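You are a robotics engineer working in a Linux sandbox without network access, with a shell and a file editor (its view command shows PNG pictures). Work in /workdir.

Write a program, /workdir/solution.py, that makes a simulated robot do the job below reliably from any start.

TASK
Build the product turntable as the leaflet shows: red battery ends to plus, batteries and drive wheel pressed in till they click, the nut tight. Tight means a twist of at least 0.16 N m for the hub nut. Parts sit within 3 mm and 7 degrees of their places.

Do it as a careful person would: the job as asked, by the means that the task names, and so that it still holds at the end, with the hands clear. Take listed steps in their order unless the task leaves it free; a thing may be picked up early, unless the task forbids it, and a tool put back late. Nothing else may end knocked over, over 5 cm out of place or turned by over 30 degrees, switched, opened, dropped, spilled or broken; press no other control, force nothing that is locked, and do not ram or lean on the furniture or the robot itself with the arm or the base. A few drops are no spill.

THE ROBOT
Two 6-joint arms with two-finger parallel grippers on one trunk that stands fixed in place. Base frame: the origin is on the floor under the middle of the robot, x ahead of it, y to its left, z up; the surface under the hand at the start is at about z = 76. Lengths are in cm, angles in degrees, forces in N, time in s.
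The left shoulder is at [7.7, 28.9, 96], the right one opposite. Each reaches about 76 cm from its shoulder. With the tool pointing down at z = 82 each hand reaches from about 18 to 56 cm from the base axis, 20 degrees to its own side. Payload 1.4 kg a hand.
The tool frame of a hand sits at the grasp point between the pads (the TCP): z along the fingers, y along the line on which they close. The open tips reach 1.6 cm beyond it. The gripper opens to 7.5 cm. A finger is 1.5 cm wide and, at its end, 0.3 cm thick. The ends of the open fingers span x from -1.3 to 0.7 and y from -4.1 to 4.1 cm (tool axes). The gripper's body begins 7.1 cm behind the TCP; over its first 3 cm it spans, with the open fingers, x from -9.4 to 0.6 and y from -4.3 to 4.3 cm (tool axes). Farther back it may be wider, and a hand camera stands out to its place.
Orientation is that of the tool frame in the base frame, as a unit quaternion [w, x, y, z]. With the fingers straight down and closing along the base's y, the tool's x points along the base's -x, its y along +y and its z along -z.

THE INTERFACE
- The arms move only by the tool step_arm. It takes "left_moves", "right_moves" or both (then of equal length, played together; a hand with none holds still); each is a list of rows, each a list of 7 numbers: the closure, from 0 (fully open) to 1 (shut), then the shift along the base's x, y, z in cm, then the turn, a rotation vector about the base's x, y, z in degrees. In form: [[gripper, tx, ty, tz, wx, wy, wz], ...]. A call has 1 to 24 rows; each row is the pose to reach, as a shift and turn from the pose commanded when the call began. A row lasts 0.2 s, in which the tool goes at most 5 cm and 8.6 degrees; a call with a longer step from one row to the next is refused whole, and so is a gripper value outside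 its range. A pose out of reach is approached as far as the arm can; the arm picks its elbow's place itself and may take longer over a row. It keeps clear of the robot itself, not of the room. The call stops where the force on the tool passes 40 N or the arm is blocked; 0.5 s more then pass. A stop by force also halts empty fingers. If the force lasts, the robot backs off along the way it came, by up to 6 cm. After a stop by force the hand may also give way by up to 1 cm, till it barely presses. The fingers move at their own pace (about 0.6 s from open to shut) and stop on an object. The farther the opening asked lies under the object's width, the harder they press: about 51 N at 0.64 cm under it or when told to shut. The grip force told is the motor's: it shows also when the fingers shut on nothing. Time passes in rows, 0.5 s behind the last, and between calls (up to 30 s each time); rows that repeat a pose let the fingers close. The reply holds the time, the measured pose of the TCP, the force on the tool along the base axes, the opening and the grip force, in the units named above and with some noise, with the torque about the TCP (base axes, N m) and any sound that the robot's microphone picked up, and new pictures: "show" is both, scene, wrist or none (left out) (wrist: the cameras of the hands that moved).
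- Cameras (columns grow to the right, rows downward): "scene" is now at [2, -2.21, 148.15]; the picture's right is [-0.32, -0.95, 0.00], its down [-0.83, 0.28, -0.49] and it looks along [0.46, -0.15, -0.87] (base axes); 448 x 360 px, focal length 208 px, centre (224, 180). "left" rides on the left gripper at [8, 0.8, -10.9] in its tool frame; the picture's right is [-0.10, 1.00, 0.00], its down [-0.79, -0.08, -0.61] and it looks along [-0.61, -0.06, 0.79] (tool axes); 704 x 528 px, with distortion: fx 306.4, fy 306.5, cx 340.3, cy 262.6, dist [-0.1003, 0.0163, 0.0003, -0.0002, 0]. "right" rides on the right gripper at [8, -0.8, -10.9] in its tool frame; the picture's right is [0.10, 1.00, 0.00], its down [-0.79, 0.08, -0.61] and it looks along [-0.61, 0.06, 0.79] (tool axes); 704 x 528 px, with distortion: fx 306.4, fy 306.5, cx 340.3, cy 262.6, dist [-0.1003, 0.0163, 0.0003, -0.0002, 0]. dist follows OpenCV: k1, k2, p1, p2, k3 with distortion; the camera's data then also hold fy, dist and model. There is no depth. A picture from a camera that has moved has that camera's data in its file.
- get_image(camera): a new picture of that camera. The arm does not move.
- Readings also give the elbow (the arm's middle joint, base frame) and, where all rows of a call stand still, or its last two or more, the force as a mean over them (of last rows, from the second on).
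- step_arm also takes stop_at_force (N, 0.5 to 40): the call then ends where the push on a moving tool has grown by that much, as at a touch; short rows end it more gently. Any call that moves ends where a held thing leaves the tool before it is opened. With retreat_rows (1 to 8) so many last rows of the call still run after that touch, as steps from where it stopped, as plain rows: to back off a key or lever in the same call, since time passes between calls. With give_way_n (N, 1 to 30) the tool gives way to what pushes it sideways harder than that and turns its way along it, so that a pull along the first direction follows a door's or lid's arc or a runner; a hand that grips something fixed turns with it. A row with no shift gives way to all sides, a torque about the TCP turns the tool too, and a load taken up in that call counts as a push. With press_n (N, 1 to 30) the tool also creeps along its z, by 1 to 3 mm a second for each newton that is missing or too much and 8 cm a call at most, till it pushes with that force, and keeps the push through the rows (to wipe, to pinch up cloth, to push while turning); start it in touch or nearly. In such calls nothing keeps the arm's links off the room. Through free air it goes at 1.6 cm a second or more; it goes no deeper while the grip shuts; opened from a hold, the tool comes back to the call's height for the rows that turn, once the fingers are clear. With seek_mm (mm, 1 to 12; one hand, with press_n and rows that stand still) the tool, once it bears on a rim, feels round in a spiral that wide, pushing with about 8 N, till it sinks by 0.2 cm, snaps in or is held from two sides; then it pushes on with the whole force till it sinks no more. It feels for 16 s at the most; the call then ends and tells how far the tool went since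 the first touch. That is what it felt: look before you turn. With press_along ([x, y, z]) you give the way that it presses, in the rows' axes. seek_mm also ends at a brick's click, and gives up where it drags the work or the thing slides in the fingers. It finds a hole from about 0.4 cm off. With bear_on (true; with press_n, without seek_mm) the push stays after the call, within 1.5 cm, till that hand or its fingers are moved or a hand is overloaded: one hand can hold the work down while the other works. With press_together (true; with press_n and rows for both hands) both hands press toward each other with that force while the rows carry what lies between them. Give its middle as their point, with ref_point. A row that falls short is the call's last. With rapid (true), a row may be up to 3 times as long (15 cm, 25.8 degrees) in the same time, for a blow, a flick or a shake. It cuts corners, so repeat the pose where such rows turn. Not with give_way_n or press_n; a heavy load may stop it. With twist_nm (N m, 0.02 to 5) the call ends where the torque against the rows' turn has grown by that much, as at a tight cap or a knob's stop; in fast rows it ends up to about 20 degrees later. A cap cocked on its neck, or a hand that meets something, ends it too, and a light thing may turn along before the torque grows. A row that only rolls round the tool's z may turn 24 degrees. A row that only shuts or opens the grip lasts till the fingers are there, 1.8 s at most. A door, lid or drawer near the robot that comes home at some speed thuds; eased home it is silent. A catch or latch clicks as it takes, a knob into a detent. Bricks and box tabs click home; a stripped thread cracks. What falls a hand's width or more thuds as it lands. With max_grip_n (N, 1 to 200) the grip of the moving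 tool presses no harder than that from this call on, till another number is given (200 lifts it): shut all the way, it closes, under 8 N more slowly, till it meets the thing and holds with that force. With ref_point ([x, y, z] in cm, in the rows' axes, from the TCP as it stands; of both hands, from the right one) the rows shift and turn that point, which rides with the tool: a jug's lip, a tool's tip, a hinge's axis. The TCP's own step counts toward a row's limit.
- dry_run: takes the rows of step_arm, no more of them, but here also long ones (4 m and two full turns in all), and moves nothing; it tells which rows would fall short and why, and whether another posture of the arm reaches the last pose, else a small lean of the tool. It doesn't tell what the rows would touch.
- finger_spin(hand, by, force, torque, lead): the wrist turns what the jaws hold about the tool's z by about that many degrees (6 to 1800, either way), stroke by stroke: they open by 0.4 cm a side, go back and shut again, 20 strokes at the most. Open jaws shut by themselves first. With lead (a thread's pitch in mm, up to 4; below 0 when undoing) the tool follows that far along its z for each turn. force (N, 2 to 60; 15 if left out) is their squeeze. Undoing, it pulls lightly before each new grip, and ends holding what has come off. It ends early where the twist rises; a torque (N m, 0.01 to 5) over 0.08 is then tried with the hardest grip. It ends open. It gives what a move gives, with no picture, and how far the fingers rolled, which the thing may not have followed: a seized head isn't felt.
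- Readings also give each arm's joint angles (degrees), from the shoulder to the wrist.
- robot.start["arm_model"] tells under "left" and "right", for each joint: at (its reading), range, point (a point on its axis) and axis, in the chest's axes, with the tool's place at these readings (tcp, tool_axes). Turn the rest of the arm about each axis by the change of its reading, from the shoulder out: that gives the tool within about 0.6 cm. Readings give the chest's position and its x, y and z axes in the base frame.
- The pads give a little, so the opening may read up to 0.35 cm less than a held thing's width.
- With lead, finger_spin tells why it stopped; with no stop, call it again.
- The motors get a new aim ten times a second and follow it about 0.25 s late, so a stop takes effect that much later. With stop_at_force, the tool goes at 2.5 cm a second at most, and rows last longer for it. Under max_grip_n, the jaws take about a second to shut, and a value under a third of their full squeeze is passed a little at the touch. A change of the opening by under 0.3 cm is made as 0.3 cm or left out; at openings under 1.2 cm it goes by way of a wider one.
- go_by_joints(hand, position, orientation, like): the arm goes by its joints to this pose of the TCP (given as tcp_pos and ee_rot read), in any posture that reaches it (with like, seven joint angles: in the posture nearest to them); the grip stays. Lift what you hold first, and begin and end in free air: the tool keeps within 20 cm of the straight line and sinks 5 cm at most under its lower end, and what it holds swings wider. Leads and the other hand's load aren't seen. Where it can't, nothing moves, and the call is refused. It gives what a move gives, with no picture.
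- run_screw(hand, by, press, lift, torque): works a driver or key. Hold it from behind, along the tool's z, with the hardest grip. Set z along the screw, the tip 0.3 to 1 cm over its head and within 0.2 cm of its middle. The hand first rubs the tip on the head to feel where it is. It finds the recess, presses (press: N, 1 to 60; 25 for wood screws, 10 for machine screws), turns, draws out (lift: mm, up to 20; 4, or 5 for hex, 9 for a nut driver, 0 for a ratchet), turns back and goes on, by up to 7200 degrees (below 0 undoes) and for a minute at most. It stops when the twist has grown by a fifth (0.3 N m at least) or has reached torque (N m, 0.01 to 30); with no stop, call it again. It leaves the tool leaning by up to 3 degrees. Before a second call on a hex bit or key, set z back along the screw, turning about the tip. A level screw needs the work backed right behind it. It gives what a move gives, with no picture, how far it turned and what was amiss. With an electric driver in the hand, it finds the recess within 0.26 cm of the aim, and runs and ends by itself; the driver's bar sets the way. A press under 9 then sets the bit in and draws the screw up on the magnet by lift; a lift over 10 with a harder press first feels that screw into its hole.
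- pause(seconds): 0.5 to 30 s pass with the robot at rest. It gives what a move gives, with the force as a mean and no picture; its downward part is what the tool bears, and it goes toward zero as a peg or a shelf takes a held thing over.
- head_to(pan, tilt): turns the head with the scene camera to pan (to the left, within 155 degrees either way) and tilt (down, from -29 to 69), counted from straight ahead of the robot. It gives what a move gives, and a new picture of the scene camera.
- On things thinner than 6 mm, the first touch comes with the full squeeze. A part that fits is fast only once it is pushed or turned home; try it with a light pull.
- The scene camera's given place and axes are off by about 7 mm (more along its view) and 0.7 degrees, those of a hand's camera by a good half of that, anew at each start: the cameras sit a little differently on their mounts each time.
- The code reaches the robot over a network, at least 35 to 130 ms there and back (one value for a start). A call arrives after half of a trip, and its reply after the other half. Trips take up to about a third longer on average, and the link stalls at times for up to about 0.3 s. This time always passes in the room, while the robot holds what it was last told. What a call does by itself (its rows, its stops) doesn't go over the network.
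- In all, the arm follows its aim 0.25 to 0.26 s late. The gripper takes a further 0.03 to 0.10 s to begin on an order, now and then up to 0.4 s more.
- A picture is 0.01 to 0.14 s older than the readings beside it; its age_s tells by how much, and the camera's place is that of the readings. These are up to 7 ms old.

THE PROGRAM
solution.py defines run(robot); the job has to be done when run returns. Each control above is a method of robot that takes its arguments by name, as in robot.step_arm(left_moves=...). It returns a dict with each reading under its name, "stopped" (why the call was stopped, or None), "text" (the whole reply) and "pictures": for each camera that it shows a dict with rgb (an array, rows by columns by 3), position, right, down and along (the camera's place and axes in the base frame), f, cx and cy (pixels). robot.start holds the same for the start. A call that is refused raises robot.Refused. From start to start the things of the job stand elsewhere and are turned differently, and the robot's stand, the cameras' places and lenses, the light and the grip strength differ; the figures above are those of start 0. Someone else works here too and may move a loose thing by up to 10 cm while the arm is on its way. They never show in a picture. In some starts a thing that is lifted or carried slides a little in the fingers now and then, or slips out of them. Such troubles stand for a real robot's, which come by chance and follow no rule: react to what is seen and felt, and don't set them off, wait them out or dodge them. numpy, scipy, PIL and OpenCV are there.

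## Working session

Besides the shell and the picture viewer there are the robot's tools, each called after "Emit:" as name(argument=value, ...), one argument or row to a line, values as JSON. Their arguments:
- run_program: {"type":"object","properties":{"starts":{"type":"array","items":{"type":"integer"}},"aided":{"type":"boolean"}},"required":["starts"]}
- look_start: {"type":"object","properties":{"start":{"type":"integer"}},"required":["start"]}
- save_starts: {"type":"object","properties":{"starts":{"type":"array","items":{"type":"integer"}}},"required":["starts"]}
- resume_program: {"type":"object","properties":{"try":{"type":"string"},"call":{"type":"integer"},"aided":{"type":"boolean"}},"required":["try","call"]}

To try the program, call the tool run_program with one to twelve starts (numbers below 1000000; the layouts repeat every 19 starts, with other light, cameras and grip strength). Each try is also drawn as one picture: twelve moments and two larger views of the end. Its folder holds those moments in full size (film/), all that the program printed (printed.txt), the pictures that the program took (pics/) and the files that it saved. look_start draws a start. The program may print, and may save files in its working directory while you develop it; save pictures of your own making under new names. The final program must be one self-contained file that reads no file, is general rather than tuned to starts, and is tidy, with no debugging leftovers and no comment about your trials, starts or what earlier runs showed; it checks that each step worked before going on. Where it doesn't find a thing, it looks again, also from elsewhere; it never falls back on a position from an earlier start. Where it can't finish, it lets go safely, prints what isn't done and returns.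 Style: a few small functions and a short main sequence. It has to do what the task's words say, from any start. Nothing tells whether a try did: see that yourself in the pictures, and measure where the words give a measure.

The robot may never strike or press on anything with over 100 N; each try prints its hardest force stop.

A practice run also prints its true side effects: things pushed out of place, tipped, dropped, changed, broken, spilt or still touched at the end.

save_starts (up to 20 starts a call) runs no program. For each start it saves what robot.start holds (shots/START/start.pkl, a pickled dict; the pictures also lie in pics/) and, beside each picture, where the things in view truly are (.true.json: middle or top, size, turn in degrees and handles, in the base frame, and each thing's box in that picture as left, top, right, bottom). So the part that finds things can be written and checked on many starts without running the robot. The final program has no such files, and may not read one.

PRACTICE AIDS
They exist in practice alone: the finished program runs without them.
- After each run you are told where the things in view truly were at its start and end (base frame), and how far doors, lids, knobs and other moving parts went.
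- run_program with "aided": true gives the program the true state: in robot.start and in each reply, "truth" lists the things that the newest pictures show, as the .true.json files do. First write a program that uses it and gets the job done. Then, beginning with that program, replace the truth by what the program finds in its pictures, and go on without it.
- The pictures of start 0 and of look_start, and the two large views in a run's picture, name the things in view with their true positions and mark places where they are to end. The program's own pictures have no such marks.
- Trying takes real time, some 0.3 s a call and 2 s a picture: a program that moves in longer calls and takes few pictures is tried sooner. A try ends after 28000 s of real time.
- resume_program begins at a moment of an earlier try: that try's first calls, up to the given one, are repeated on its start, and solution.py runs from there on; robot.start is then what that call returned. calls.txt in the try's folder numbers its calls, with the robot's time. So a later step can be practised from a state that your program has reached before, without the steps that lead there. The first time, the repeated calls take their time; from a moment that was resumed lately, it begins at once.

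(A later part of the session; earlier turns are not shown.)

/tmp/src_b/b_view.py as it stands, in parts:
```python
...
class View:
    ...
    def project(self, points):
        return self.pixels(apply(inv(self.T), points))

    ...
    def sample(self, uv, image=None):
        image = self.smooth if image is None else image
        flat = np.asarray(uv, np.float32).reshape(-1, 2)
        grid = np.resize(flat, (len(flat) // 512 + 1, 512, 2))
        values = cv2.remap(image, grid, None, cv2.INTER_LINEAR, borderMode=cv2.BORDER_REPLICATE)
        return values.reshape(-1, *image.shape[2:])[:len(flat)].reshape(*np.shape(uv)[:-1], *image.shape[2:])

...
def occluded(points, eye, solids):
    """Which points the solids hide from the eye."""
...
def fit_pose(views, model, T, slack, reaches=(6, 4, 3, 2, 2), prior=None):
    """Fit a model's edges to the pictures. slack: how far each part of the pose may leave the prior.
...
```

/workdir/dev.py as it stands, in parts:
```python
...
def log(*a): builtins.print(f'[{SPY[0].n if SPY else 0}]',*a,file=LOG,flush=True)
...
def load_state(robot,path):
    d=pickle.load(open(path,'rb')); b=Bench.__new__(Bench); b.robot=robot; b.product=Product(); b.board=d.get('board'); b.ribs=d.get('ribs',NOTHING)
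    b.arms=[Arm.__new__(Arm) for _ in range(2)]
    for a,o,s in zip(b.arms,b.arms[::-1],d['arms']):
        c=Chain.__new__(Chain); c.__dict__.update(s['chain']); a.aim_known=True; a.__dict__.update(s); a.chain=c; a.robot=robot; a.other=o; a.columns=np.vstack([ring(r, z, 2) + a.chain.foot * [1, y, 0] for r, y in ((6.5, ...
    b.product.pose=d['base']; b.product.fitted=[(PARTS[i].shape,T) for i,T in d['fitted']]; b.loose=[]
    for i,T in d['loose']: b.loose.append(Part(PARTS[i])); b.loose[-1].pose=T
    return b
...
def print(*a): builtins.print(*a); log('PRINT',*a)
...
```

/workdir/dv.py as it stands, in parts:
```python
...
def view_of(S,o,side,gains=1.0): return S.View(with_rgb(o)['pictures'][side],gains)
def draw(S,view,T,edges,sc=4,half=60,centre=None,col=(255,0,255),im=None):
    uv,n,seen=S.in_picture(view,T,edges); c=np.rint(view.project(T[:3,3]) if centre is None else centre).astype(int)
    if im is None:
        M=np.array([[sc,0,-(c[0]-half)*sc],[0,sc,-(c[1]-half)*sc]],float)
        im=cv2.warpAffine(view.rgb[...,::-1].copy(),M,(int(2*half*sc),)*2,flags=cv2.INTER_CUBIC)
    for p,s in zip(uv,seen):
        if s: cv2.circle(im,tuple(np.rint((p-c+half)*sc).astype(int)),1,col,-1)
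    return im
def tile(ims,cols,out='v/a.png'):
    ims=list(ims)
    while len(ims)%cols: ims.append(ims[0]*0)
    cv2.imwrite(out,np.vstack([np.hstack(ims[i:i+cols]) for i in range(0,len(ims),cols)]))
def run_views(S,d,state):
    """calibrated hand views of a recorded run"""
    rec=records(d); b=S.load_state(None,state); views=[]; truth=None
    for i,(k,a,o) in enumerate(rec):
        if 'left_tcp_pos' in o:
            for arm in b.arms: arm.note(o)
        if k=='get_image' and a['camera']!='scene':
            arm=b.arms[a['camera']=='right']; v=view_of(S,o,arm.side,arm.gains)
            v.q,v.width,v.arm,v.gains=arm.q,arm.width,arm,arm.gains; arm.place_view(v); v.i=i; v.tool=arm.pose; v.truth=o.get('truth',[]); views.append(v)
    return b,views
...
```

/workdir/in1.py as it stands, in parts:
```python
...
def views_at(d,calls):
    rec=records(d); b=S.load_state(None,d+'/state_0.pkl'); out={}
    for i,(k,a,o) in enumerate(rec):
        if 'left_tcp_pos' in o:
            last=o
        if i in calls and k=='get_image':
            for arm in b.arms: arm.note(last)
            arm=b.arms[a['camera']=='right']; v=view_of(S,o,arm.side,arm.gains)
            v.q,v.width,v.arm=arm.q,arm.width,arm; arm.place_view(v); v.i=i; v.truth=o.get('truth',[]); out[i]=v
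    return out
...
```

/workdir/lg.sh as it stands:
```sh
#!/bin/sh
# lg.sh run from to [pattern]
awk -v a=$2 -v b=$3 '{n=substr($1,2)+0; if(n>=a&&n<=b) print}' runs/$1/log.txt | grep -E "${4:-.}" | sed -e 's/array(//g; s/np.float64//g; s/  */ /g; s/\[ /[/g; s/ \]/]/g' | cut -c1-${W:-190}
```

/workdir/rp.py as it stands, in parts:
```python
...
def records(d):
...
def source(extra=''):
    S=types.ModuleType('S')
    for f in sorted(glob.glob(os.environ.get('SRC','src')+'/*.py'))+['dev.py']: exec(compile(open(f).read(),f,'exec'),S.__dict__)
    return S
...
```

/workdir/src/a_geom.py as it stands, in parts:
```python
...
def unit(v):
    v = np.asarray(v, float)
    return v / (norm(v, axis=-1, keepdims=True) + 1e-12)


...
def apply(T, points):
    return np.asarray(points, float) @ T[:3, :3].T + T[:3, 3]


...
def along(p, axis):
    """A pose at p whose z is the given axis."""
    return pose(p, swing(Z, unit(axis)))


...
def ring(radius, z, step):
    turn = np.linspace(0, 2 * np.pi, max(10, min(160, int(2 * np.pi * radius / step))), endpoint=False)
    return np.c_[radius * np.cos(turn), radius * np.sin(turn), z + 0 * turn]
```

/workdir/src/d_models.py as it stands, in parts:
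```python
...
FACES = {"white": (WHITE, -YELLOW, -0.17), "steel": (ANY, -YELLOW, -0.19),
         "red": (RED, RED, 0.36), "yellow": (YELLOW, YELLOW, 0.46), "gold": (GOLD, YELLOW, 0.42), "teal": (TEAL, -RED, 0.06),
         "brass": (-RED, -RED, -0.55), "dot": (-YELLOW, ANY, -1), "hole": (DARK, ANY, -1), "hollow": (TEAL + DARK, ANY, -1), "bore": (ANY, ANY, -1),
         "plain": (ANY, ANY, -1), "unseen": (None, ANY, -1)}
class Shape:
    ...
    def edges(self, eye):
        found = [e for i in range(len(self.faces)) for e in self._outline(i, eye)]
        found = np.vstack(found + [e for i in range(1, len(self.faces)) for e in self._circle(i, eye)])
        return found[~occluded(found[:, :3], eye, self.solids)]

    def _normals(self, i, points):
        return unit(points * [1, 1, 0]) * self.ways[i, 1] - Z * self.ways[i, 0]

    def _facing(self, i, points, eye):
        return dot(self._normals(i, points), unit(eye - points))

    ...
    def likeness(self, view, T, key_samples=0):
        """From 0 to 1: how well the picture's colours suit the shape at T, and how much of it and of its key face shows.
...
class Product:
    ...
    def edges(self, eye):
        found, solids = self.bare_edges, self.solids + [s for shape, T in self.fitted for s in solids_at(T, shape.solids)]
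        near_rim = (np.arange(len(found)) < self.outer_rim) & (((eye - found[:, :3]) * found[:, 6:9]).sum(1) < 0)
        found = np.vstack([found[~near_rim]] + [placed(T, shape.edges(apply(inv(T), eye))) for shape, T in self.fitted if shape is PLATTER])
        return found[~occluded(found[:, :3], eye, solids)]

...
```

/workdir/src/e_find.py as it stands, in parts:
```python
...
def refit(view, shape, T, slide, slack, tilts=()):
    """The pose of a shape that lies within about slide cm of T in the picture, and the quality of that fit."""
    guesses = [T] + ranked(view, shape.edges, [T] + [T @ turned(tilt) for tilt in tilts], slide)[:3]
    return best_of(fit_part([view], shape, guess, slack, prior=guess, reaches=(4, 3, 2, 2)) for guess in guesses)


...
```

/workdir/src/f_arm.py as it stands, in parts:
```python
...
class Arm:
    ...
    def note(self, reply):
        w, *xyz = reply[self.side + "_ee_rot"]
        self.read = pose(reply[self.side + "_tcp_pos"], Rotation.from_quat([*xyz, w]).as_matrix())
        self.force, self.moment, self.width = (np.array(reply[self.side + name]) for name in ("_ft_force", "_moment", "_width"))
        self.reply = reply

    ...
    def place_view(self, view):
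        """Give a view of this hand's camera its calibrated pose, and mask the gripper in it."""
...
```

```bash
cd /workdir && cat src/f_arm.py src/g_calibrate.py src/c_chain.py src/c_gripper.py src/a_geom.py
```

```text
# ---------------------------------------------------------------- moving an arm

# A joint's command has to lead it by so many times the way that it is to go, and by so many degrees at the most.
DRAG, FRICTION = np.array([0.7, 2.5, 0.7, 0.8, 2, 0.9]), np.array([0.22, 0.85, 0.55, 0.45, 0.42, 0.33])
STIFFNESS = np.array([1.4, 1.4, 1.4, 0.18, 0.2, 0.18])  # N m for each degree of lead
HELD_UP = 0.8  # a tool that stays so many cm short of its aim has met something
FREE_AIR = LEVEL + 11
PLATFORM_FRONT, PLATFORM_TOP = 17.6, 86.6  # what the arms stand on
NOTHING = np.zeros((0, 3))
LEANS = sorted(range(-50, 51), key=abs)


class Trouble(Exception):
    """A step did not work."""


class Arm:
    """One arm. Its poses are true ones: what the motors read, corrected by the arm's calibration."""

    def __init__(self, robot, side):
        self.robot, self.side, self.chain = robot, side, Chain(robot.start, side)
        self.sign = 1 if side == "left" else -1
        self.errors, self.gains = np.zeros(9), np.ones(3)
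        self.closure, self.load, self.other, self.seen, self.heard, self.aim_known = 0.0, NOTHING, None, [], "", True
        self.columns = np.vstack([ring(r, z, 2) + self.chain.foot * [1, y, 0] for r, y in ((6.5, 1), (9, -1)) for z in range(86, 112, 2)]
                                 + [[PLATFORM_FRONT - 0.5, y, PLATFORM_TOP - 0.5] for y in range(-45, 46, 2)])
        self.note(robot.start)
        self.aim = self.chain.inverse(self.read)
        self.mount = inv(self.read) @ View(robot.start["pictures"][side]).T

    def note(self, reply):
        w, *xyz = reply[self.side + "_ee_rot"]
        self.read = pose(reply[self.side + "_tcp_pos"], Rotation.from_quat([*xyz, w]).as_matrix())
        self.force, self.moment, self.width = (np.array(reply[self.side + name]) for name in ("_ft_force", "_moment", "_width"))
        self.reply = reply

    def true(self, q, errors=None):
        errors = self.errors if errors is None else errors
        return moved(self.chain.forward(q + errors[:6]), errors[6:])

    def joints(self, T):
        return self.chain.inverse(moved(T, -self.errors[6:])) - self.errors[:6]

    @property
    def q(self):
        return self.chain.inverse(self.read)

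    @property
    def pose(self):
        return self.true(self.q)

    def step(self, path, **options):
        """One call that leads the command through these joint angles."""
        start, poses = self.chain.forward(self.aim), [self.chain.forward(q) for q in path]
        rows = [[self.closure, *(T - start)[:3, 3].tolist(), *rotvec(T @ inv(start)).tolist()] for T in poses]
        try:
            reply = self.robot.step_arm(**{self.side + "_moves": rows}, **options)
        except self.robot.Refused as refusal:
            raise Trouble(f"a move of the {self.side} arm was refused: {refusal}") from None
        self.note(reply)
        self.aim, self.heard = path[-1], self.heard + str(reply.get("heard") or "")
        if reply["stopped"] or "out of reach" in reply["text"]:
            for arm in (self, self.other):
                arm.note(reply)
                arm.aim, arm.aim_known = arm.q, False
            raise Trouble(f"the {self.side} arm didn't finish a move: {reply['stopped'] or 'out of reach'}")

    def renew_aim(self):
        """A move that is cut short leaves the command somewhere near the tool. Put it where the tool is."""
        aim, (position, orientation, like) = self.q, (self.reply[self.side + name] for name in ("_tcp_pos", "_ee_rot", "_joint angles"))
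        with suppress(self.robot.Refused):
            self.note(self.robot.go_by_joints(hand=self.side, position=position, orientation=orientation, like=like))
            self.aim, self.aim_known = aim, True

    def follow(self, stops, pace):
        """Lead the command through these joint angles at no more than pace cm a row."""
        path = [self.aim]
        for q in stops:
            count = 1
            while True:
                part = np.linspace(path[-1], q, count + 1)
                poses = [self.chain.forward(p) for p in part]
                size = max(max(norm(g[:3]) / pace, norm(g[3:]) / 8) for g in map(gap, poses, poses[1:]))
                if size <= 1:
                    break
                count = max(count + 1, int(count * size))
            path += list(part[1:])
        for first in range(1, len(path), 24):
            self.step(path[first:first + 24])

    def within_limits(self, T):
        """Joint angles that bring the tool to T, leaning as little as the joints' limits allow."""
        across = unit(np.cross(Z, T[:3, 3] - self.chain.foot))
        q = self.joints(np.array([pose(T[:3, 3], rot(across * lean) @ T[:3, :3]) for lean in LEANS]))
        pitches = np.minimum(q - self.chain.limits[:, 0], self.chain.limits[:, 1] - q)[:, 1:4].min(1)
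        return q[np.minimum(pitches, 3).argmax()].clip(*(self.chain.limits + [3, -3]).T)

    def glide(self, poses, pace=0.7, lead=0):
        """Go through these poses, each joint's command leading by its friction. In touch, the soft arm presses
        with 3 to 10 N for each cm that a pose lies beyond it."""
        q, goals, path = self.q, [self.within_limits(T) for T in poses], []
        slack = self.aim - lead - q
        slack = np.where(slack * (goals[0] - q) > 0, slack.clip(-FRICTION, FRICTION), 0) * 0.6
        for goal in goals:
            slack, q = np.clip(slack + DRAG * (goal - q), -FRICTION, FRICTION), goal
            path.append(q + slack + lead)
        self.follow(path, pace)

    def straight(self, goal):
        """Go to a pose along a straight line."""
        start = self.pose
        step = gap(start, goal)
        self.glide([nudged(start, step * share) for share in np.linspace(0, 1, 2 + int(norm(step[:3]) / 0.6))[1:]])

    def settle(self, T, tolerance):
        """Come to rest at T. The joints stick, so it takes a few goes."""
        lead = np.zeros(6)
        for attempt in range(7):
            miss = (self.pose - T)[:3, 3]
            if norm(miss * [1, 1, 0.5]) < tolerance * (1 + attempt / 5) and norm(gap(self.pose, T)[3:]) < 1.5:
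                break
            if attempt > 3 and norm(miss) > HELD_UP:
                raise Trouble(f"the {self.side} arm doesn't get to its aim")
            lead += (attempt > 1) * 0.3 * (self.within_limits(T) - self.q).clip(-FRICTION, FRICTION)
            self.glide([T], lead=lead)
        log('settled', attempt, (self.pose - T)[:3, 3])

    def sink(self, goal, height, lowest):
        """Go down toward a goal from a height over it until the tool is held up."""
        while height > lowest and (self.pose - goal)[2, 3] - height < HELD_UP:
            height -= 0.5
            self.glide([moved(goal, Z * height)])
            log('sink', round(height, 2), (self.pose - goal)[:3, 3], self.force)

    def press_till_click(self, point, most):
        """Press straight down at a point of the load, harder and harder."""
        q, held = self.within_limits(moved(self.pose, -Z * 0.3)), apply(inv(self.pose), point)
        levers = np.array([apply(self.true(q) - self.true(q + step), held)[2] for step in np.eye(6)]) / np.radians(100)
        for force in range(8, most + 1, 4):
            if "snap" not in self.heard:
                self.follow([q + force * levers / STIFFNESS + FRICTION * np.tanh(levers / 0.03)], 0.7)
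                log('press', force, self.force, self.moment, gap(self.true(q), self.pose), self.heard)
        self.relax()
        return "snap" in self.heard

    def relax(self):
        self.follow([self.q], 0.7)

    def set_opening(self, width, **options):
        self.closure = closure_for(width)
        self.step([self.aim] * 2, **options)

    def lift_needed(self, T):
        return max(0, FREE_AIR - apply(T, np.vstack([gripper_corners(self.width), self.load]))[:, 2].min())

    def cleared(self, T):
        """T raised into the free air and moved off the arm's own column."""
        out = unit((T[:3, 3] - self.chain.foot) * [1, 1, 0])
        return moved(T, Z * self.lift_needed(T) + out * max(0, 9 - ((apply(T, gripper_corners(OPEN)) - self.chain.foot) @ out).min()))

    def travel(self, goal, opening=None):
        """Go to a pose by way of the free air above the work."""
        start = self.pose
        rise, fall = ([moved(T, Z * z) for z in np.linspace(0, self.lift_needed(T), 1 + int(np.ceil(self.lift_needed(T) / 2.5)))] for T in (start, goal))
        across = [self.true(q) for q in np.linspace(self.within_limits(rise[-1]), self.within_limits(fall[-1]), 2 + int(norm(gap(start, goal)) / 25))]
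        if len(rise) > 1 and (not self.aim_known or (opening or 0) > self.width + 1):
            self.glide(rise[1:], pace=3)
            rise = []
        if not self.aim_known:
            self.renew_aim()
        self.closure = self.closure if opening is None else closure_for(opening)
        self.glide(rise[1:] + [self.cleared(T) for T in across[1:-1]] + fall[::-1], pace=3)

    def park(self):
        goal = pose([26, 45 * self.sign, 98], DOWN)
        if norm((self.pose - goal)[:3, 3]) > 4:
            self.travel(goal)

    def look(self):
        view = View(self.robot.get_image(camera=self.side)["pictures"][self.side], self.gains)
        view.arm, view.q, view.width = self, self.q, self.width
        return self.place_view(view)

    def place_view(self, view):
        """Give a view of this hand's camera its calibrated pose, and mask the gripper in it."""
        tool = self.true(view.q)
        view.T, view.hidden[:] = tool @ self.mount, 0
        for side in (1, -1):
            for piece in ([FINGER_OUTSIDE[:6], FINGER_INSIDE[:4]], [FINGER_OUTSIDE[5:], FINGER_INSIDE[3:], FINGER_ROOT[1:]]):
                view.hide(apply(tool, finger_points(np.vstack(piece), view.width, side)))
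        view.hide(apply(tool, block_corners(np.array([[-9.5, -6, -9], [1, 6, -5.4]]))))
        return view

    def costs(self, poses, obstacles, floor, width, opening, lift=0, least_room=4):
        """How awkward each pose is for this arm: leaning, near a joint's limit, or close to things. Infinite where it can't be taken."""
        lean = angle(poses[:, :3, 2], -Z)
        room = self.chain.room(self.joints(np.array([poses, moved(poses, Z * lift), moved(poses, -poses[:, :3, 2] * min(lift, 3))]))).min(0)
        cost = np.where((lean < 64) & (room > least_room), (lean / 30) ** 2 + (np.maximum(14 - room, 0) / 8) ** 2, np.inf)
        usable = np.flatnonzero(np.isfinite(cost))
        if len(usable):
            R, p = poses[usable, :3, :3], poses[usable, :3, 3]
            corners = gripper_corners(opening)
            x, _, z = np.moveaxis(R @ corners.T + p[:, :, None], 1, 0)
            tips, body = z[:, corners[:, 2] > 0].min(1) - floor + 0.25, (z[:, corners[:, 2] < 0].min(1) - LEVEL - 0.3) * 0.4
            clearance = np.minimum(np.minimum(tips, body), np.maximum(x - PLATFORM_FRONT, z - PLATFORM_TOP).min(1))
            for points, span in ((obstacles, opening), (self.columns, OPEN)):
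                near = points[norm(points - p.mean(0), axis=1) < 19 + norm(p - p.mean(0), axis=1).max()]
                local = ((near - p[:, None]) @ R).astype(np.float32)
                clearance = np.minimum(gripper_distance(local, width, span).min(1, initial=9), clearance)
            cost[usable] += np.where(clearance > -0.15, (np.maximum(0.55 - clearance, 0) / 0.2) ** 2, np.inf)
        return cost

    def vantage(self, target, wish, distance, obstacles, floor):
        """The cost and pose of the best place from which the camera sees a target over the fingertips, looking about along wish."""
        turns = np.array([rot(Z * yaw) @ rot(Y * pitch) @ DOWN for yaw in range(-180, 180, 12) for pitch in (12, 0, -10, -20, -30, -40)])
        sight, reaches = turns @ unit([-0.36, 0, 1]), np.array([1, 1.2, 1.45, 1.75, 2.1])
        poses = np.array([pose(target - s * distance * r - R @ self.mount[:3, 3], R) for r in reaches for R, s in zip(turns, sight)])
        cost = self.costs(poses, obstacles + Z * 1.5, floor, OPEN, OPEN) + np.add.outer(8 * (reaches - 1), (angle(sight, wish) / 15) ** 2).ravel()
        return cost.min(), poses[cost.argmin()]


# ---------------------------------------------------------------- calibration

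ERROR_SPREAD = np.array([1, 1, 1, 3, 1.5, 3, 0.15, 0.15, 0.15])
SIGHTING_SPREAD = np.array([0.08, 0.08, 0.08, 0.25, 0.25, 0.25])


def calibrate_camera(arm, views):
    """Find where the camera truly sits from the open fingers in its pictures."""
    outline = finger_edges(OPEN)
    for view in views:
        view.T, view.hidden[:] = arm.mount, 0
    distances = [pose(unit(arm.mount[:3, 3]) * nearer) for nearer in np.linspace(-1.8, 1.8, 9)]
    guesses = [pose(T[:3, 3]) for view in views[:3] for T in ranked(view, lambda eye: outline, distances, 1.3)[:2]]
    T, quality = best_of(fit_pose(views, lambda eye: outline, T, [0.5] * 3 + [0.02] * 3, (8, 6, 4, 3, 2)) for T in guesses)
    if quality < 0.55:
        raise Trouble(f"the {arm.side} camera doesn't make out its fingers")
    arm.mount = inv(T) @ arm.mount


def calibrate_joints(arms):
    """Find the joints' offsets with which all that the arms have seen shows one level base. Returns that base's pose."""
    arms = [arm for arm in arms if arm.seen]
    q, T = arms[0].seen[0]
    first = arms[0].true(q) @ T
    first = pose([*first[:2, 3], LEVEL], rot(Z * np.degrees(np.arctan2(first[1, 0], first[0, 0]))))

    def base(x):
        return nudged(first, [*x[:3], 0, 0, x[3]])

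    def misfit(x):
        errors = x[4:].reshape(-1, 9)
        misses = [gap(base(x), arm.true(q, e) @ T) for arm, e in zip(arms, errors) for q, T in arm.seen]
        return np.r_[(misses / SIGHTING_SPREAD).ravel(), (errors / ERROR_SPREAD).ravel(), x[2] / 0.15]

    x = least_squares(misfit, np.r_[np.zeros(4), *(arm.errors for arm in arms)], loss="soft_l1", f_scale=2, max_nfev=30).x
    for arm, errors in zip(arms, x[4:].reshape(-1, 9)):
        arm.errors = errors
    return base(x)


def calibrate(arm, views, product, centre):
    """Calibrate an arm, its camera's place and its colours from views of the base."""
    calibrate_camera(arm, views)
    arm.seen, colours = [], {}
    for view in views + views:
        arm.place_view(view)
        if view not in colours:
            T, quality = (search_base(view, product, centre, 18) if product.pose is None
                          else find_base(view, product, [product.pose], 2 if arm.seen else 5))
            if quality > 0.6:
                arm.seen.append((view.q, inv(arm.true(view.q)) @ T))
                uv = view.project(apply(T, np.vstack([ring(r, 1.5, 0.3) for r in np.arange(1, 7.6, 0.5)])))
                colours[view] = view.sample(uv[view.shows(uv)]).mean(0)
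                product.pose = calibrate_joints([arm.other, arm])
    misses = [norm(gap(product.pose, arm.true(q) @ T)[:3]) for q, T in arm.seen]
    log('calibrated', arm.side, arm.errors, np.array(misses))
    if len(misses) < 2 or np.median(misses) > 0.5:
        raise Trouble(f"the {arm.side} camera doesn't see the base well enough")
    gains = 60 / np.median(list(colours.values()), axis=0)
    arm.gains = arm.gains * gains
    for view in views:
        view.smooth *= gains.astype(np.float32)


# ---------------------------------------------------------------- the arms

JOINTS = [0, 1, 3, 4, 5, 6]


class Chain:
    """Forward and inverse kinematics of one arm: a turn, three parallel pitches, a wrist yaw and a roll."""

    def __init__(self, start, side):
        model, chest = start["arm_model"][side], np.array(start["chest position"])
        self.rest, self.limits = np.array(model["at"])[JOINTS], np.array(model["range"])[JOINTS]
        self.points, self.axes = np.array(model["point"])[JOINTS] + chest, unit(np.array(model["axis"])[JOINTS])
        self.tool = pose(model["tcp"] + chest, Rotation.from_matrix(np.array(model["tool_axes"]).T).as_matrix())
        self.foot = self.points[0]
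        wrist = self.points[5] + self.axes[5] * ((self.points[4] - self.points[5]) @ self.axes[5])
        self.wrist_in_tool = apply(inv(self.tool), wrist)
        self.axes_in_tool = self.axes @ self.tool[:3, :3]
        out = np.cross(self.axes[1], Z)
        self.bearing = np.arctan2(out[1], out[0])
        self.links = np.diff([0] + [p[2] + 1j * ((p - self.foot) @ out) for p in (*self.points[1:4], wrist)])
        self.yaw_axis = self.axes[4, 2] + 1j * (self.axes[4] @ out)
        self.limits[2, 0] = max(self.limits[2, 0], self.rest[2] - np.degrees(np.angle(self.links[2] / self.links[1])) + 14)
        self.hand = np.sign(self.axes[4] @ np.cross(self.axes[1], self.axes[5]))

    def forward(self, q):
        T = np.eye(4)
        for point, axis, turn in zip(self.points, self.axes, q - self.rest):
            R = rot(axis * turn)
            T = T @ pose(point - R @ point, R)
        return T @ self.tool

    def inverse(self, T):
        """Joint angles for one tool pose or a stack of them; the elbow is stretched where a pose is out of reach."""
        R = T[..., :3, :3]
        wrist = R @ self.wrist_in_tool + T[..., :3, 3] - self.foot * [1, 1, 0]
        out, roll_axis, carried = unit(wrist * [1, 1, 0]), R @ self.axes_in_tool[5], R @ self.axes_in_tool[4]
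        across = np.cross(Z, out)
        yaw_axis = self.hand * unit(np.cross(across, roll_axis))
        pitch = np.angle((yaw_axis[..., 2] + 1j * dot(yaw_axis, out)) / self.yaw_axis)
        shoulder, upper, fore, hand = self.links
        span = wrist[..., 2] + 1j * dot(wrist, out) - hand * np.exp(1j * pitch) - shoulder
        cosine = (abs(span) ** 2 - abs(upper) ** 2 - abs(fore) ** 2) / (2 * abs(upper * fore))
        elbow = np.arccos(np.clip(cosine, -1, 1)) - np.angle(fore / upper)
        lift = np.angle(span / (upper + fore * np.exp(1j * elbow)))
        turn = np.angle((out[..., 0] + 1j * out[..., 1]) * np.exp(-1j * self.bearing)) * self.axes[0, 2]
        yaw = -self.hand * (np.arcsin(dot(roll_axis, across)) - np.arcsin(self.axes[5] @ self.axes[1]))
        roll = np.arctan2(dot(np.cross(yaw_axis, carried), roll_axis), dot(yaw_axis, carried))
        return (self.rest + np.degrees(np.stack([turn, lift, elbow, pitch - lift - elbow, yaw, roll], -1)) + 180) % 360 - 180

    def room(self, q):
        """How many degrees these joint angles stay off the limits."""
        return np.minimum(q - self.limits[:, 0], self.limits[:, 1] - q).min(-1)


# ---------------------------------------------------------------- the gripper

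DOWN = np.diag([-1.0, 1.0, -1.0])
TIP, TIP_HALF, OPEN = 1.85, 0.76, 7.5
# A finger's outline as its camera sees it, in tool axes, with y counted from the finger's inner face.
FINGER_OUTSIDE = np.array([[0.68, 0.045, 1.6], [0.68, 0.26, 1.6], [0.72, 0.36, 0.9], [0.71, 0.52, 0], [0.7, 0.61, -0.5], [0.73, 0.73, -1.2],
                           [0.73, 1.16, -2.2], [0.73, 1.58, -3.2]])
FINGER_INSIDE = np.array([[-0.81, 0.045, 1.6], [-1.44, 0.045, 1], [-2.27, 0.065, 0], [-3.34, 0.145, -1.2], [-4.43, 0.215, -2.4]])
FINGER_ROOT = np.array([[-0.81, 0.2, 1.6], [0.73, 2.4, -5.4], [0.73, 0, -5.4], [-9, 0, -5.4], [-9, 2, -5.4]])
HAND_BLOCKS = np.array([[[-9.5, -4.8, -22], [1.5, 4.8, -5.6]], [[0, -2.2, -14], [10.2, 2.2, -10.7]]])


def closure_for(width):
    return float(np.clip(1 - width / OPEN, 0, 1))


def finger_points(points, width, side):
    return (points + Y * width / 2) * [1, side, 1]


def block_corners(block):
    return np.array(np.meshgrid(*block.T)).reshape(3, -1).T


def finger_edges(width):
    found = []
    for side in (1, -1):
        outside, inside = (finger_points(p, width, side) for p in (FINGER_OUTSIDE, FINGER_INSIDE))
        found.append(line_edge(*outside[:2], -Z, DARK, 0.05))
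        found += [line_edge(a, b, -side * Y, DARK) for a, b in zip(outside[1:], outside[2:])]
        found += [line_edge(a, b, side * Y, DARK) for a, b in zip(inside, inside[1:])]
    return np.vstack(found)


def finger_solids(width):
    return [box(*span, side * (width / 2 - 0.03), side * (width / 2 + 0.5), -3, tip) for side in (1, -1) for *span, tip in ((-0.85, 0.75, 1.65), (-2.4, -0.85, 0.8))]


def gripper_corners(width):
    finger = np.vstack([[[x, y, TIP] for x in (TIP_HALF, -TIP_HALF) for y in (0, 0.25)], FINGER_OUTSIDE[-1:], FINGER_ROOT[1:]])
    return np.vstack([finger_points(finger, width, side) for side in (1, -1)] + [block_corners(b) for b in HAND_BLOCKS])


def gripper_distance(points, width, opening):
    """About how far points in tool axes lie outside the hand while it closes from the opening to the width."""
    x, y, up = points[..., 0], abs(points[..., 1]), TIP - points[..., 2]
    outer = opening / 2 + np.interp(up, [0, 2.8, 7], [0.2, 0.66, 2.4])
    outside = np.stack([np.maximum(width / 2 - y, y - outer), np.maximum(x - TIP_HALF, -0.74 * (x + TIP_HALF + 0.92 * up)), np.maximum(-up, up - 9)])
    distance = norm(np.maximum(outside, 0), axis=0) + np.minimum(outside.max(0), 0)
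    for low, high in HAND_BLOCKS:
        distance = np.minimum(distance, np.maximum(low - points, points - high).max(-1) - 0.5)
    return distance
from collections import namedtuple
from contextlib import suppress
from copy import copy

import cv2
import numpy as np
from numpy.linalg import inv, norm
from scipy.optimize import least_squares
from scipy.spatial import cKDTree
from scipy.spatial.transform import Rotation

X, Y, Z = np.eye(3)
LEVEL = 76.8  # about the height on which the parts lie
RANDOM = np.random.default_rng(0)


# ---------------------------------------------------------------- geometry

def unit(v):
    v = np.asarray(v, float)
    return v / (norm(v, axis=-1, keepdims=True) + 1e-12)


def dot(a, b):
    return (a * b).sum(-1)


def rot(degrees):
    return cv2.Rodrigues(np.radians(np.asarray(degrees, float)))[0]


def rotvec(R):
    return np.degrees(Rotation.from_matrix(R[:3, :3]).as_rotvec())


def pose(p=(0, 0, 0), R=np.eye(3)):
    T = np.eye(4)
    T[:3, :3], T[:3, 3] = R, p
    return T


def apply(T, points):
    return np.asarray(points, float) @ T[:3, :3].T + T[:3, 3]


def moved(T, shift):
    T = T.copy()
    T[..., :3, 3] += shift
    return T


def turned(degrees):
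    return pose(R=rot(degrees))


def nudged(T, step):
    """T shifted by step[:3] and turned by step[3:] in its own axes."""
    return T @ pose(step[:3], rot(step[3:]))


def gap(A, B):
    """The step that nudges A onto B."""
    D = inv(A) @ B
    return np.r_[D[:3, 3], rotvec(D)]


def angle(a, b):
    return np.degrees(np.arccos(np.clip(dot(unit(a), unit(b)), -1, 1)))


def swing(a, b):
    """The smallest rotation that takes direction a to direction b."""
    axis = np.cross(a, b)
    if norm(axis) < 1e-9:
        axis = np.cross(a, [0.6, 0.64, 0.48])
    return rot(unit(axis) * angle(a, b))


def along(p, axis):
    """A pose at p whose z is the given axis."""
    return pose(p, swing(Z, unit(axis)))


def heading(degrees):
    return rot(Z * degrees)[:, 0]


def ring(radius, z, step):
    turn = np.linspace(0, 2 * np.pi, max(10, min(160, int(2 * np.pi * radius / step))), endpoint=False)
    return np.c_[radius * np.cos(turn), radius * np.sin(turn), z + 0 * turn]
```

```bash
cd /workdir && cat > t61.py <<'E'
from dv import *
S=source(); Z=S.Z; S.log=lambda *a:None
d='runs/046_start136'
rec=records(d); b=S.load_state(None,d+'/state_0.pkl'); V={}
for i,(k,a,o) in enumerate(rec[:200]):
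    if 'left_tcp_pos' in o: last=o
    if i in (140,143,156,159,172,187) and k=='get_image':
        for arm in b.arms: arm.note(last)
        arm=b.arms[a['camera']=='right']; v=view_of(S,o,arm.side,arm.gains)
        v.q,v.width,v.arm=arm.q,arm.width,arm; arm.place_view(v); V[i]=v
T0=S.along([36.9,-1.75,78.1],[0,1,0]); ims=[]
sh=S.MOTOR
for i,v in V.items():
    T,q=S.refit(v,sh,T0,1.2,[.3]*6)
    T2,q2=S.fit_pose([v],sh.edges,T,[.3]*6,(2,))
    eye=S.apply(S.inv(T),v.T[:3,3]); out={}
    for j,face in enumerate(sh.faces):
        a,bb=sh.profile[j:j+2]
        if S.norm(bb-a)>0.3:
            points=np.vstack([S.ring(*(a+(bb-a)*s),0.3) for s in (.3,.7)]); facing=sh._facing(j,points,eye)
            grey=(2*facing[:,None]*sh._normals(j,points)-S.unit(eye-points))@T[2,:3]>0.15
            uv=v.project(S.apply(T,points[(facing>.25)&(grey|(face!='steel'))&~S.occluded(points,eye,sh.solids)]))
            if len(uv): out[j,face]=(np.log(v.sample(uv)+15)@S.FACES[face][1]).round(2)
    print(i,round(q,2),round(q2,2),round(sh.likeness(v,T),2),out)
    ims.append(draw(S,v,T,sh.edges(eye),sc=5,half=40))
tile(ims,3)
E
python3 t61.py
```

```text
140 0.28 0.63 0.44 {(1, 'steel'): array([-0.02, -0.  ,  0.01,  0.03, -0.01, -0.03, -0.02,  0.  ,  0.02, -0.03]), (2, 'gold'): array([0.44, 0.47, 0.46, 0.2 , 0.06, 0.26, 0.37, 0.33, 0.38, 0.43, 0.44, 0.2 , 0.08, 0.28, 0.32]), (5, 'plain'): array([0., 0., 0., 0., 0., 0., 0., 0.])}
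143 0.19 0.66 0.29 {(1, 'steel'): array([-0.02, -0.01,  0.01,  0.02, -0.02, -0.02,  0.01,  0.02]), (2, 'gold'): array([0.39, 0.42, 0.42, 0.15, 0.01, 0.22, 0.29, 0.35, 0.39, 0.46, 0.16, 0.03, 0.25, 0.28]), (5, 'plain'): array([0., 0., 0., 0., 0., 0., 0., 0.])}
156 0.36 0.73 0.5 {(1, 'steel'): array([-0.02, -0.  ,  0.01,  0.02, -0.  , -0.03, -0.01, -0.  ,  0.02, -0.02]), (2, 'gold'): array([0.34, 0.43, 0.48, 0.45, 0.26, 0.11, 0.28, 0.34, 0.32, 0.43, 0.46, 0.5 , 0.29, 0.15, 0.32, 0.34]), (5, 'plain'): array([0., 0., 0., 0., 0., 0., 0., 0.])}
159 0.26 0.69 0.38 {(1, 'steel'): array([-0.02, -0.01,  0.01,  0.02, -0.03, -0.01,  0.  ,  0.02]), (2, 'gold'): array([0.39, 0.45, 0.42, 0.19, 0.01, 0.2 , 0.32, 0.36, 0.42, 0.44, 0.2 , 0.02, 0.24, 0.3 ]), (5, 'plain'): array([0., 0., 0., 0., 0., 0., 0.])}
172 0.06 0.67 0.1 {(1, 'steel'): array([-0.03, -0.01,  0.  ,  0.03,  0.  , -0.04, -0.02, -0.01,  0.02, -0.01]), (2, 'gold'): array([0.34, 0.41, 0.41, 0.24, 0.02, 0.2 , 0.31, 0.31, 0.38, 0.42, 0.25, 0.05, 0.22, 0.29]), (5, 'plain'): array([0., 0., 0., 0., 0., 0.])}
187 0.06 0.62 0.1 {(1, 'steel'): array([-0.02, -0.01,  0.  ,  0.02, -0.04, -0.02, -0.  ,  0.03]), (2, 'gold'): array([0.33, 0.4 , 0.4 , 0.2 , 0.01, 0.2 , 0.29, 0.33, 0.4 , 0.45, 0.22, 0.02, 0.22, 0.29]), (5, 'plain'): array([0., 0., 0., 0., 0., 0.])}
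```

View /workdir/v/a.png

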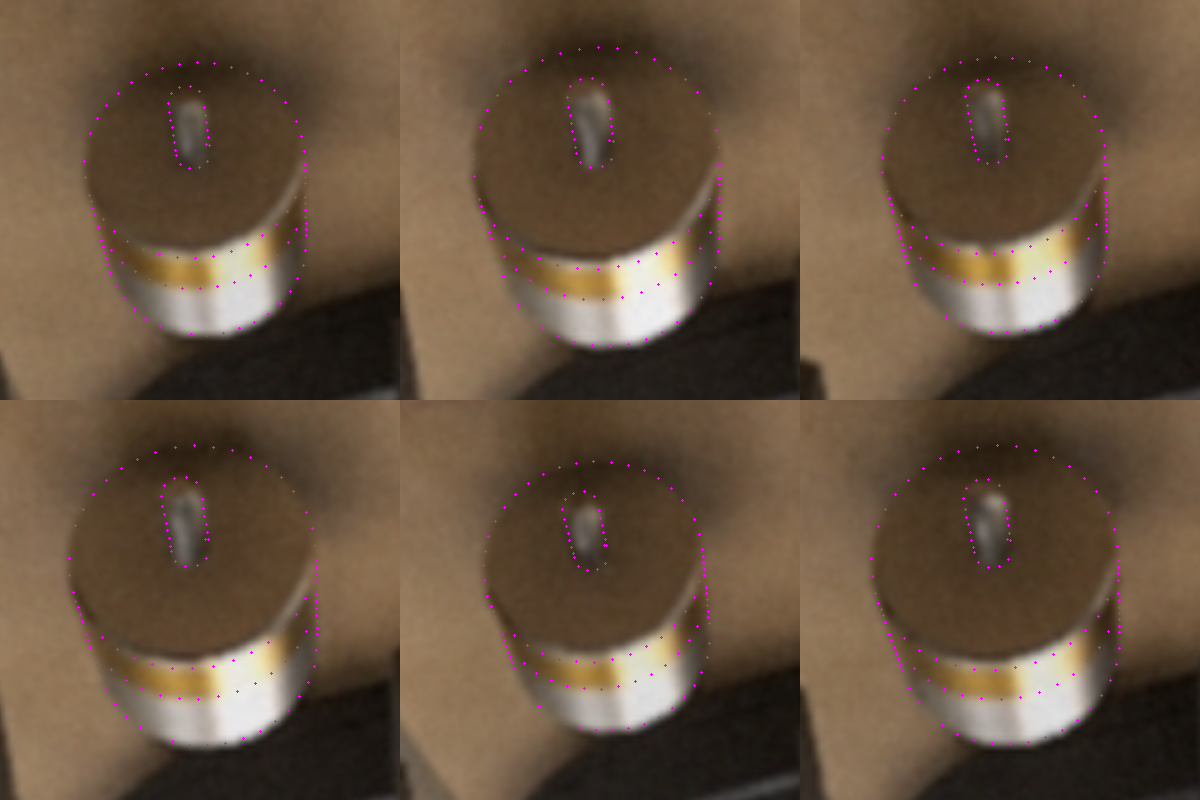

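```bash
cd /workdir && for r in 046_*; do :; done; grep -H "PRINT" runs/046_*/log.txt | grep -v start136 | grep -v "is built" | cut -c6-200; grep -h "see_part" runs/04[6]_*/log.txt runs/039_*/log.txt | awk '{print $3}' | sort -n | head -40 | tr '\n' ' '
```

```text
046_start130/log.txt:[41] PRINT Trying again: the right arm doesn't get to its aim.
046_start137/log.txt:[494] PRINT Trying again: the hub nut is held askew.
046_start143/log.txt:[247] PRINT Trying again: the drive wheel has shifted in the fingers.
0.0 0.07 0.1 0.13 0.14 0.14 0.15 0.17 0.17 0.18 0.2 0.22 0.23 0.23 0.27 0.29 0.31 0.33 0.35 0.37 0.4 0.41 0.41 0.42 0.43 0.46 0.47 0.48 0.49 0.49 0.49 0.49 0.5 0.5 0.51 0.51 0.51 0.53 0.53 0.53 
```

```bash
cd /workdir && W=200 ./lg.sh 046_start130 29 75; echo; W=220 ./lg.sh 046_start137 470 530 | grep -v -E "settled|readings|sink"; echo;  W=220 ./lg.sh 046_start143 232 275 | grep -v -E "settled|readings|sink"; grep -H "see_part 0.[0-3]" runs/046_*/log.txt runs/039_*/log.txt | grep -v 046_start136
```

```text
[31] inspect battery [([46.32, 2.91, 77.44]), [-0.98, -0.2 , 0.07]), 0.98)]
[33] inspect battery [([46.49, 3.45, 77.67]), [-0.97, -0.25, 0.03]), 0.91), ([47.15, 3.65, 77.43]), [-0.97, -0.25, -0.01]), (0.42))]
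[33] readings [(85, (11.1)), (93, (0.0)), (85, (11.1)), (92, (0.0))]
[33] fused [46.34 3.3 77.98] [-0.97 -0.25 -0.02] 0.82 [([47.1, 4.4, 77.5], -163.0, 0)]
[33] plan battery to 0 right grip 17 take 1.1 end 3.6 total 4.7 direct 4.7 [36.36 3.08 78.66] [-0.05 -1. 0.]
[37] see_part 0.91 [-0.41 -0.66 -0.87] 4.6
[41] PRINT Trying again: the right arm doesn't get to its aim.
[48] base 0.91 [0.17 -0.01 0.06 -0.08 -0.24 0.03]
[50] inspect battery [([46.36, 3.04, 77.32]), [-0.97, -0.25, 0.01]), 0.92), ([46.94, 3.22, 77.36]), [-0.97, -0.25, 0.01]), (0.36))]
[52] inspect battery [([46.64, 3.34, 77.49]), [-0.97, -0.25, 0.01]), 0.9), ([46.75, 3.34, 77.33]), [-0.97, -0.25, -0.]), 0.84)]
[52] readings [(89, (11.2)), (90, (0.0)), (87, (11.3)), (90, (0.0))]
[52] fused [46.43 3.32 77.74] [-0.97 -0.24 0.03] 0.9 [([47.1, 4.4, 77.5], -163.0, 0)]
[52] plan battery to 0 right grip 17 take 1.9 end 4.1 total 6.0 direct 6.0 [36.34 2.93 78.71] [-0.05 -1. 0.]
[57] see_part 0.35 [-0.67 -0.98 -1.2] 3.7
[58] settled 1 [0.15 0.12 0.23]
[59] see_part 0.55 [0.77 1.03 1.03] 4.0
[63] settled 4 [-0.02 -0.02 0.03]
[65] settled 1 [0.11 0.01 0.14]
[65] at part [-0.13 0.01 -0.12 -0.09 -0.1 0.16] [-4.6 -5.8 0.]
[66] width 1.28 1.4
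[68] hold 0.92 [0.03 -0. -0.06 0.44 -0.23 -0.] [-0.22 -0. 1.71]
[70] hold 0.99 [0.01 0.01 0.02 0.09 0.1 0.] [-0.2 0.01 1.7]
[70] base 0.89 [-0.56 0.06 0.11 0.04 0.63 0.12]
[73] hold 0.95 [0.03 -0. 0.01 0.02 -0.13 -0.] [-0.2 0. 1.69]
[73] base 0.85 [0.26 -0.01 -0.12 -0.05 -0.05 -0.19]
[73] miss [-0.16 0.01 -0.13] [-0.01 -0.01 0.25] [([-1.35, 2.68, 3.3]), 33)]
[74] settled 1 [-0.04 0.02 -0.18]
[75] sink 1.25 [-0.14 -0.05 1.22] [0.3 0.7 0.2]

[470] at part [0.11 0.12 -0.26 -0.33 0.44 -0.22] [1.9 -1.9 2.9]
[471] width 2.81 2.95
[473] hold 0.83 [0.07 -0.01 0.03 0. -0. -0.] [-0.38 -0.01 1.69]
[476] hold 0.73 [0.07 -0.02 0.12 0. -0. -0.] [-0.4 -0.04 1.56]
[476] base 0.96 [0.34 -0.04 -0.03 0.44 -0.94 0.01]
[479] hold 0.69 [-0.04 0.02 -0.01 -0. -0. -0.] [-0.42 -0.02 1.67]
[479] base 0.96 [-0.01 -0.08 -0.05 -0.13 0.09 0.05]
[479] miss [-0.18 -0.13 -0.46] [0.37 0.44 0.21] [([-0. , -0.2, 9.2]), 2)]
[482] hold 0.66 [0.13 0. 0.16 -0. -17.68 -0.] [-0.47 -0.01 1.47]
[482] base 0.96 [-0.04 -0.01 -0.03 -0.11 -0.11 0.]
[482] miss [-0.19 0.12 0.23] [-0.15 18.18 -0.11] [([0.1, -0. , 9.8]), 2)]
[486] hold 0.79 [0.01 -0.01 0.1 0. 0. -0.] [-0.42 -0.02 1.39]
[486] base 1.0 [-0.08 0.06 0.08 -0.34 0.14 0.]
[486] miss [0.02 -0.03 -0.32] [-0.29 0.49 -0.26] [([0.2, -0.1, 9.3]), 16)]
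[493] hold 0.75 [0.01 -0. 0.09 0. 0. -0.] [-0.42 -0.02 1.4]
[493] base 0.9 [0.17 -0.14 -0.18 0.27 0.23 -0.03]
[493] peck 0 hub nut aim [0.01 -0.] at [0.03 0.15 0.49] chance 0.23 err [0.02 0.01 0.03] ray [-0.19 0.06 -0.98] [([0.2, -0. , 8.8]), 18)]
[494] PRINT Trying again: the hub nut is held askew.
[508] base 0.84 [0.02 0.15 0.13 -0.77 -1.01 0.21]
[510] inspect hub nut [([62.99, 27.64, 77.36]), [-0. , 0.03, 1.]), 0.78), ([62.84, 27.83, 77.54]), [-0. , 0.01, 1.]), 0.81)]
[512] inspect hub nut [([63.1 , 28.11, 77.25]), [-0.02, -0.05, 1.]), 0.78), ([62.88, 27.95, 77.45]), [-0.01, -0.04, 1.]), 0.83)]
[512] fused [62.81 27.87 77.55] [-0.01 -0.01 1.] 0.81 [([62.9, 27.0, 77.5], -121.0, 0)]
[512] plan hub nut to 0 left grip 9 take 1.5 end 0.8 total 2.3 direct 2.3 [50.73 1.86 84.79] [-0. 0.01 1.]
[515] see_part 1.0 [-0.03 -0.11 -0.48] 0.4
[517] see_part 1.0 [0.01 0.24 0.06] 0.0
[519] at part [0.12 -0.07 -0.18 0.28 0.17 -0.07] [-6.1 1.9 0.4]
[520] width 2.79 2.95
[522] hold 0.79 [0.11 -0.01 -0.01 -0. -0. 0.] [-0.43 -0.01 1.63]
[524] hold 0.64 [0.1 -0.01 0.03 -0.03 -0.37 -0.] [-0.51 -0.03 1.56]
[524] base 0.96 [-0.58 0.17 0.27 -0.25 1.36 -0.11]
[527] hold 0.64 [-0. -0.01 -0. 0. -0. 0.] [-0.51 -0.04 1.57]
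[527] base 0.95 [-0.05 -0.03 -0.11 -0.11 0.27 0.]
[527] miss [0.05 -0.23 -0.15] [-0.02 0.6 -0.02] [([-0. , -0.1, 9.4]), 2)]

[234] hold 0.31 [0. -0. -0. 0.02 0.03 0.] [0.26 0.07 1.65]
[234] base 0.75 [-0.1 0.05 -0.12 -0.11 0.07 0.07]
[234] peck 0 drive wheel aim [-0. -0.] at [0.12 0.04 1.19] chance 0.00 err [0.24 0.06 -0.16] ray [0.86 0.21 -0.46] [([6.52, 0.05, 4.6]), 1)]
[237] hold 0.32 [0. -0. -0. 0. 0.13 0.] [0.26 0.07 1.65]
[237] base 0.76 [-0.13 0.16 0.15 0.2 -0.17 0.16]
[237] miss [0.15 -0.19 -0.4] [-0.22 -0.42 -0.11] [([6.2 , -0.23, 4.8]), 2)]
[247] hold 0.3 [-0.01 -0. -0. 0.01 -0.41 -0.] [0.28 0.07 1.64]
[247] PRINT Trying again: the drive wheel has shifted in the fingers.
[260] base 0.87 [0.11 -0.44 -0.15 -0.66 0.08 -0.28]
[262] inspect drive wheel [([52.17, 26.72, 77.46]), [0.01, 0. , 1.]), 0.97), ([52.19, 26.68, 77.37]), [0. , 0.01, 1.]), 0.97)]
[264] inspect drive wheel [([52.03, 26.73, 77.51]), [-0. , 0.01, 1.]), 0.98), ([52.05, 26.75, 77.46]), [-0.01, 0. , 1.]), 0.98)]
[264] fused [52.11 26.74 77.45] [-0.01 -0. 1.] 0.97 [([50.6, 26.1, 77.3], -89.0, 0)]
[264] plan drive wheel to 0 left grip 8 take 1.7 end 2.8 total 4.5 direct 4.5 [53.87 -3.13 80.67] [0. 0.01 1.]
[266] see_part 0.78 [0.27 -0.09 -0.31] 1.0
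[268] see_part 0.75 [0.01 -0.25 -0.06] 0.3
[272] at part [-0.07 -0.03 0.03 0.01 0.19 -0.19] [-0.3 0.9 -2.1]
[273] width 2.55 2.7
[275] hold 0.43 [-0.07 -0.04 -0.63 0. -0.47 0.] [-0.56 -0.04 2.3]
runs/046_start127/log.txt:[110] see_part 0.37 [-0.06 -0.04 -0.05] 0.1
runs/046_start127/log.txt:[113] see_part 0.29 [-0.01 -0.14 -0.  ] 0.1
runs/046_start130/log.txt:[57] see_part 0.35 [-0.67 -0.98 -1.2 ] 3.7
runs/039_start117/log.txt:[132] see_part 0.31 [-0.02 -0.04  0.01] 0.0
runs/039_start117/log.txt:[1049] see_part 0.2 [ 1.29 -0.59  0.49] 3.3
runs/039_start122/log.txt:[100] see_part 0.33 [-0.33  0.38 -0.35] 2.3
```

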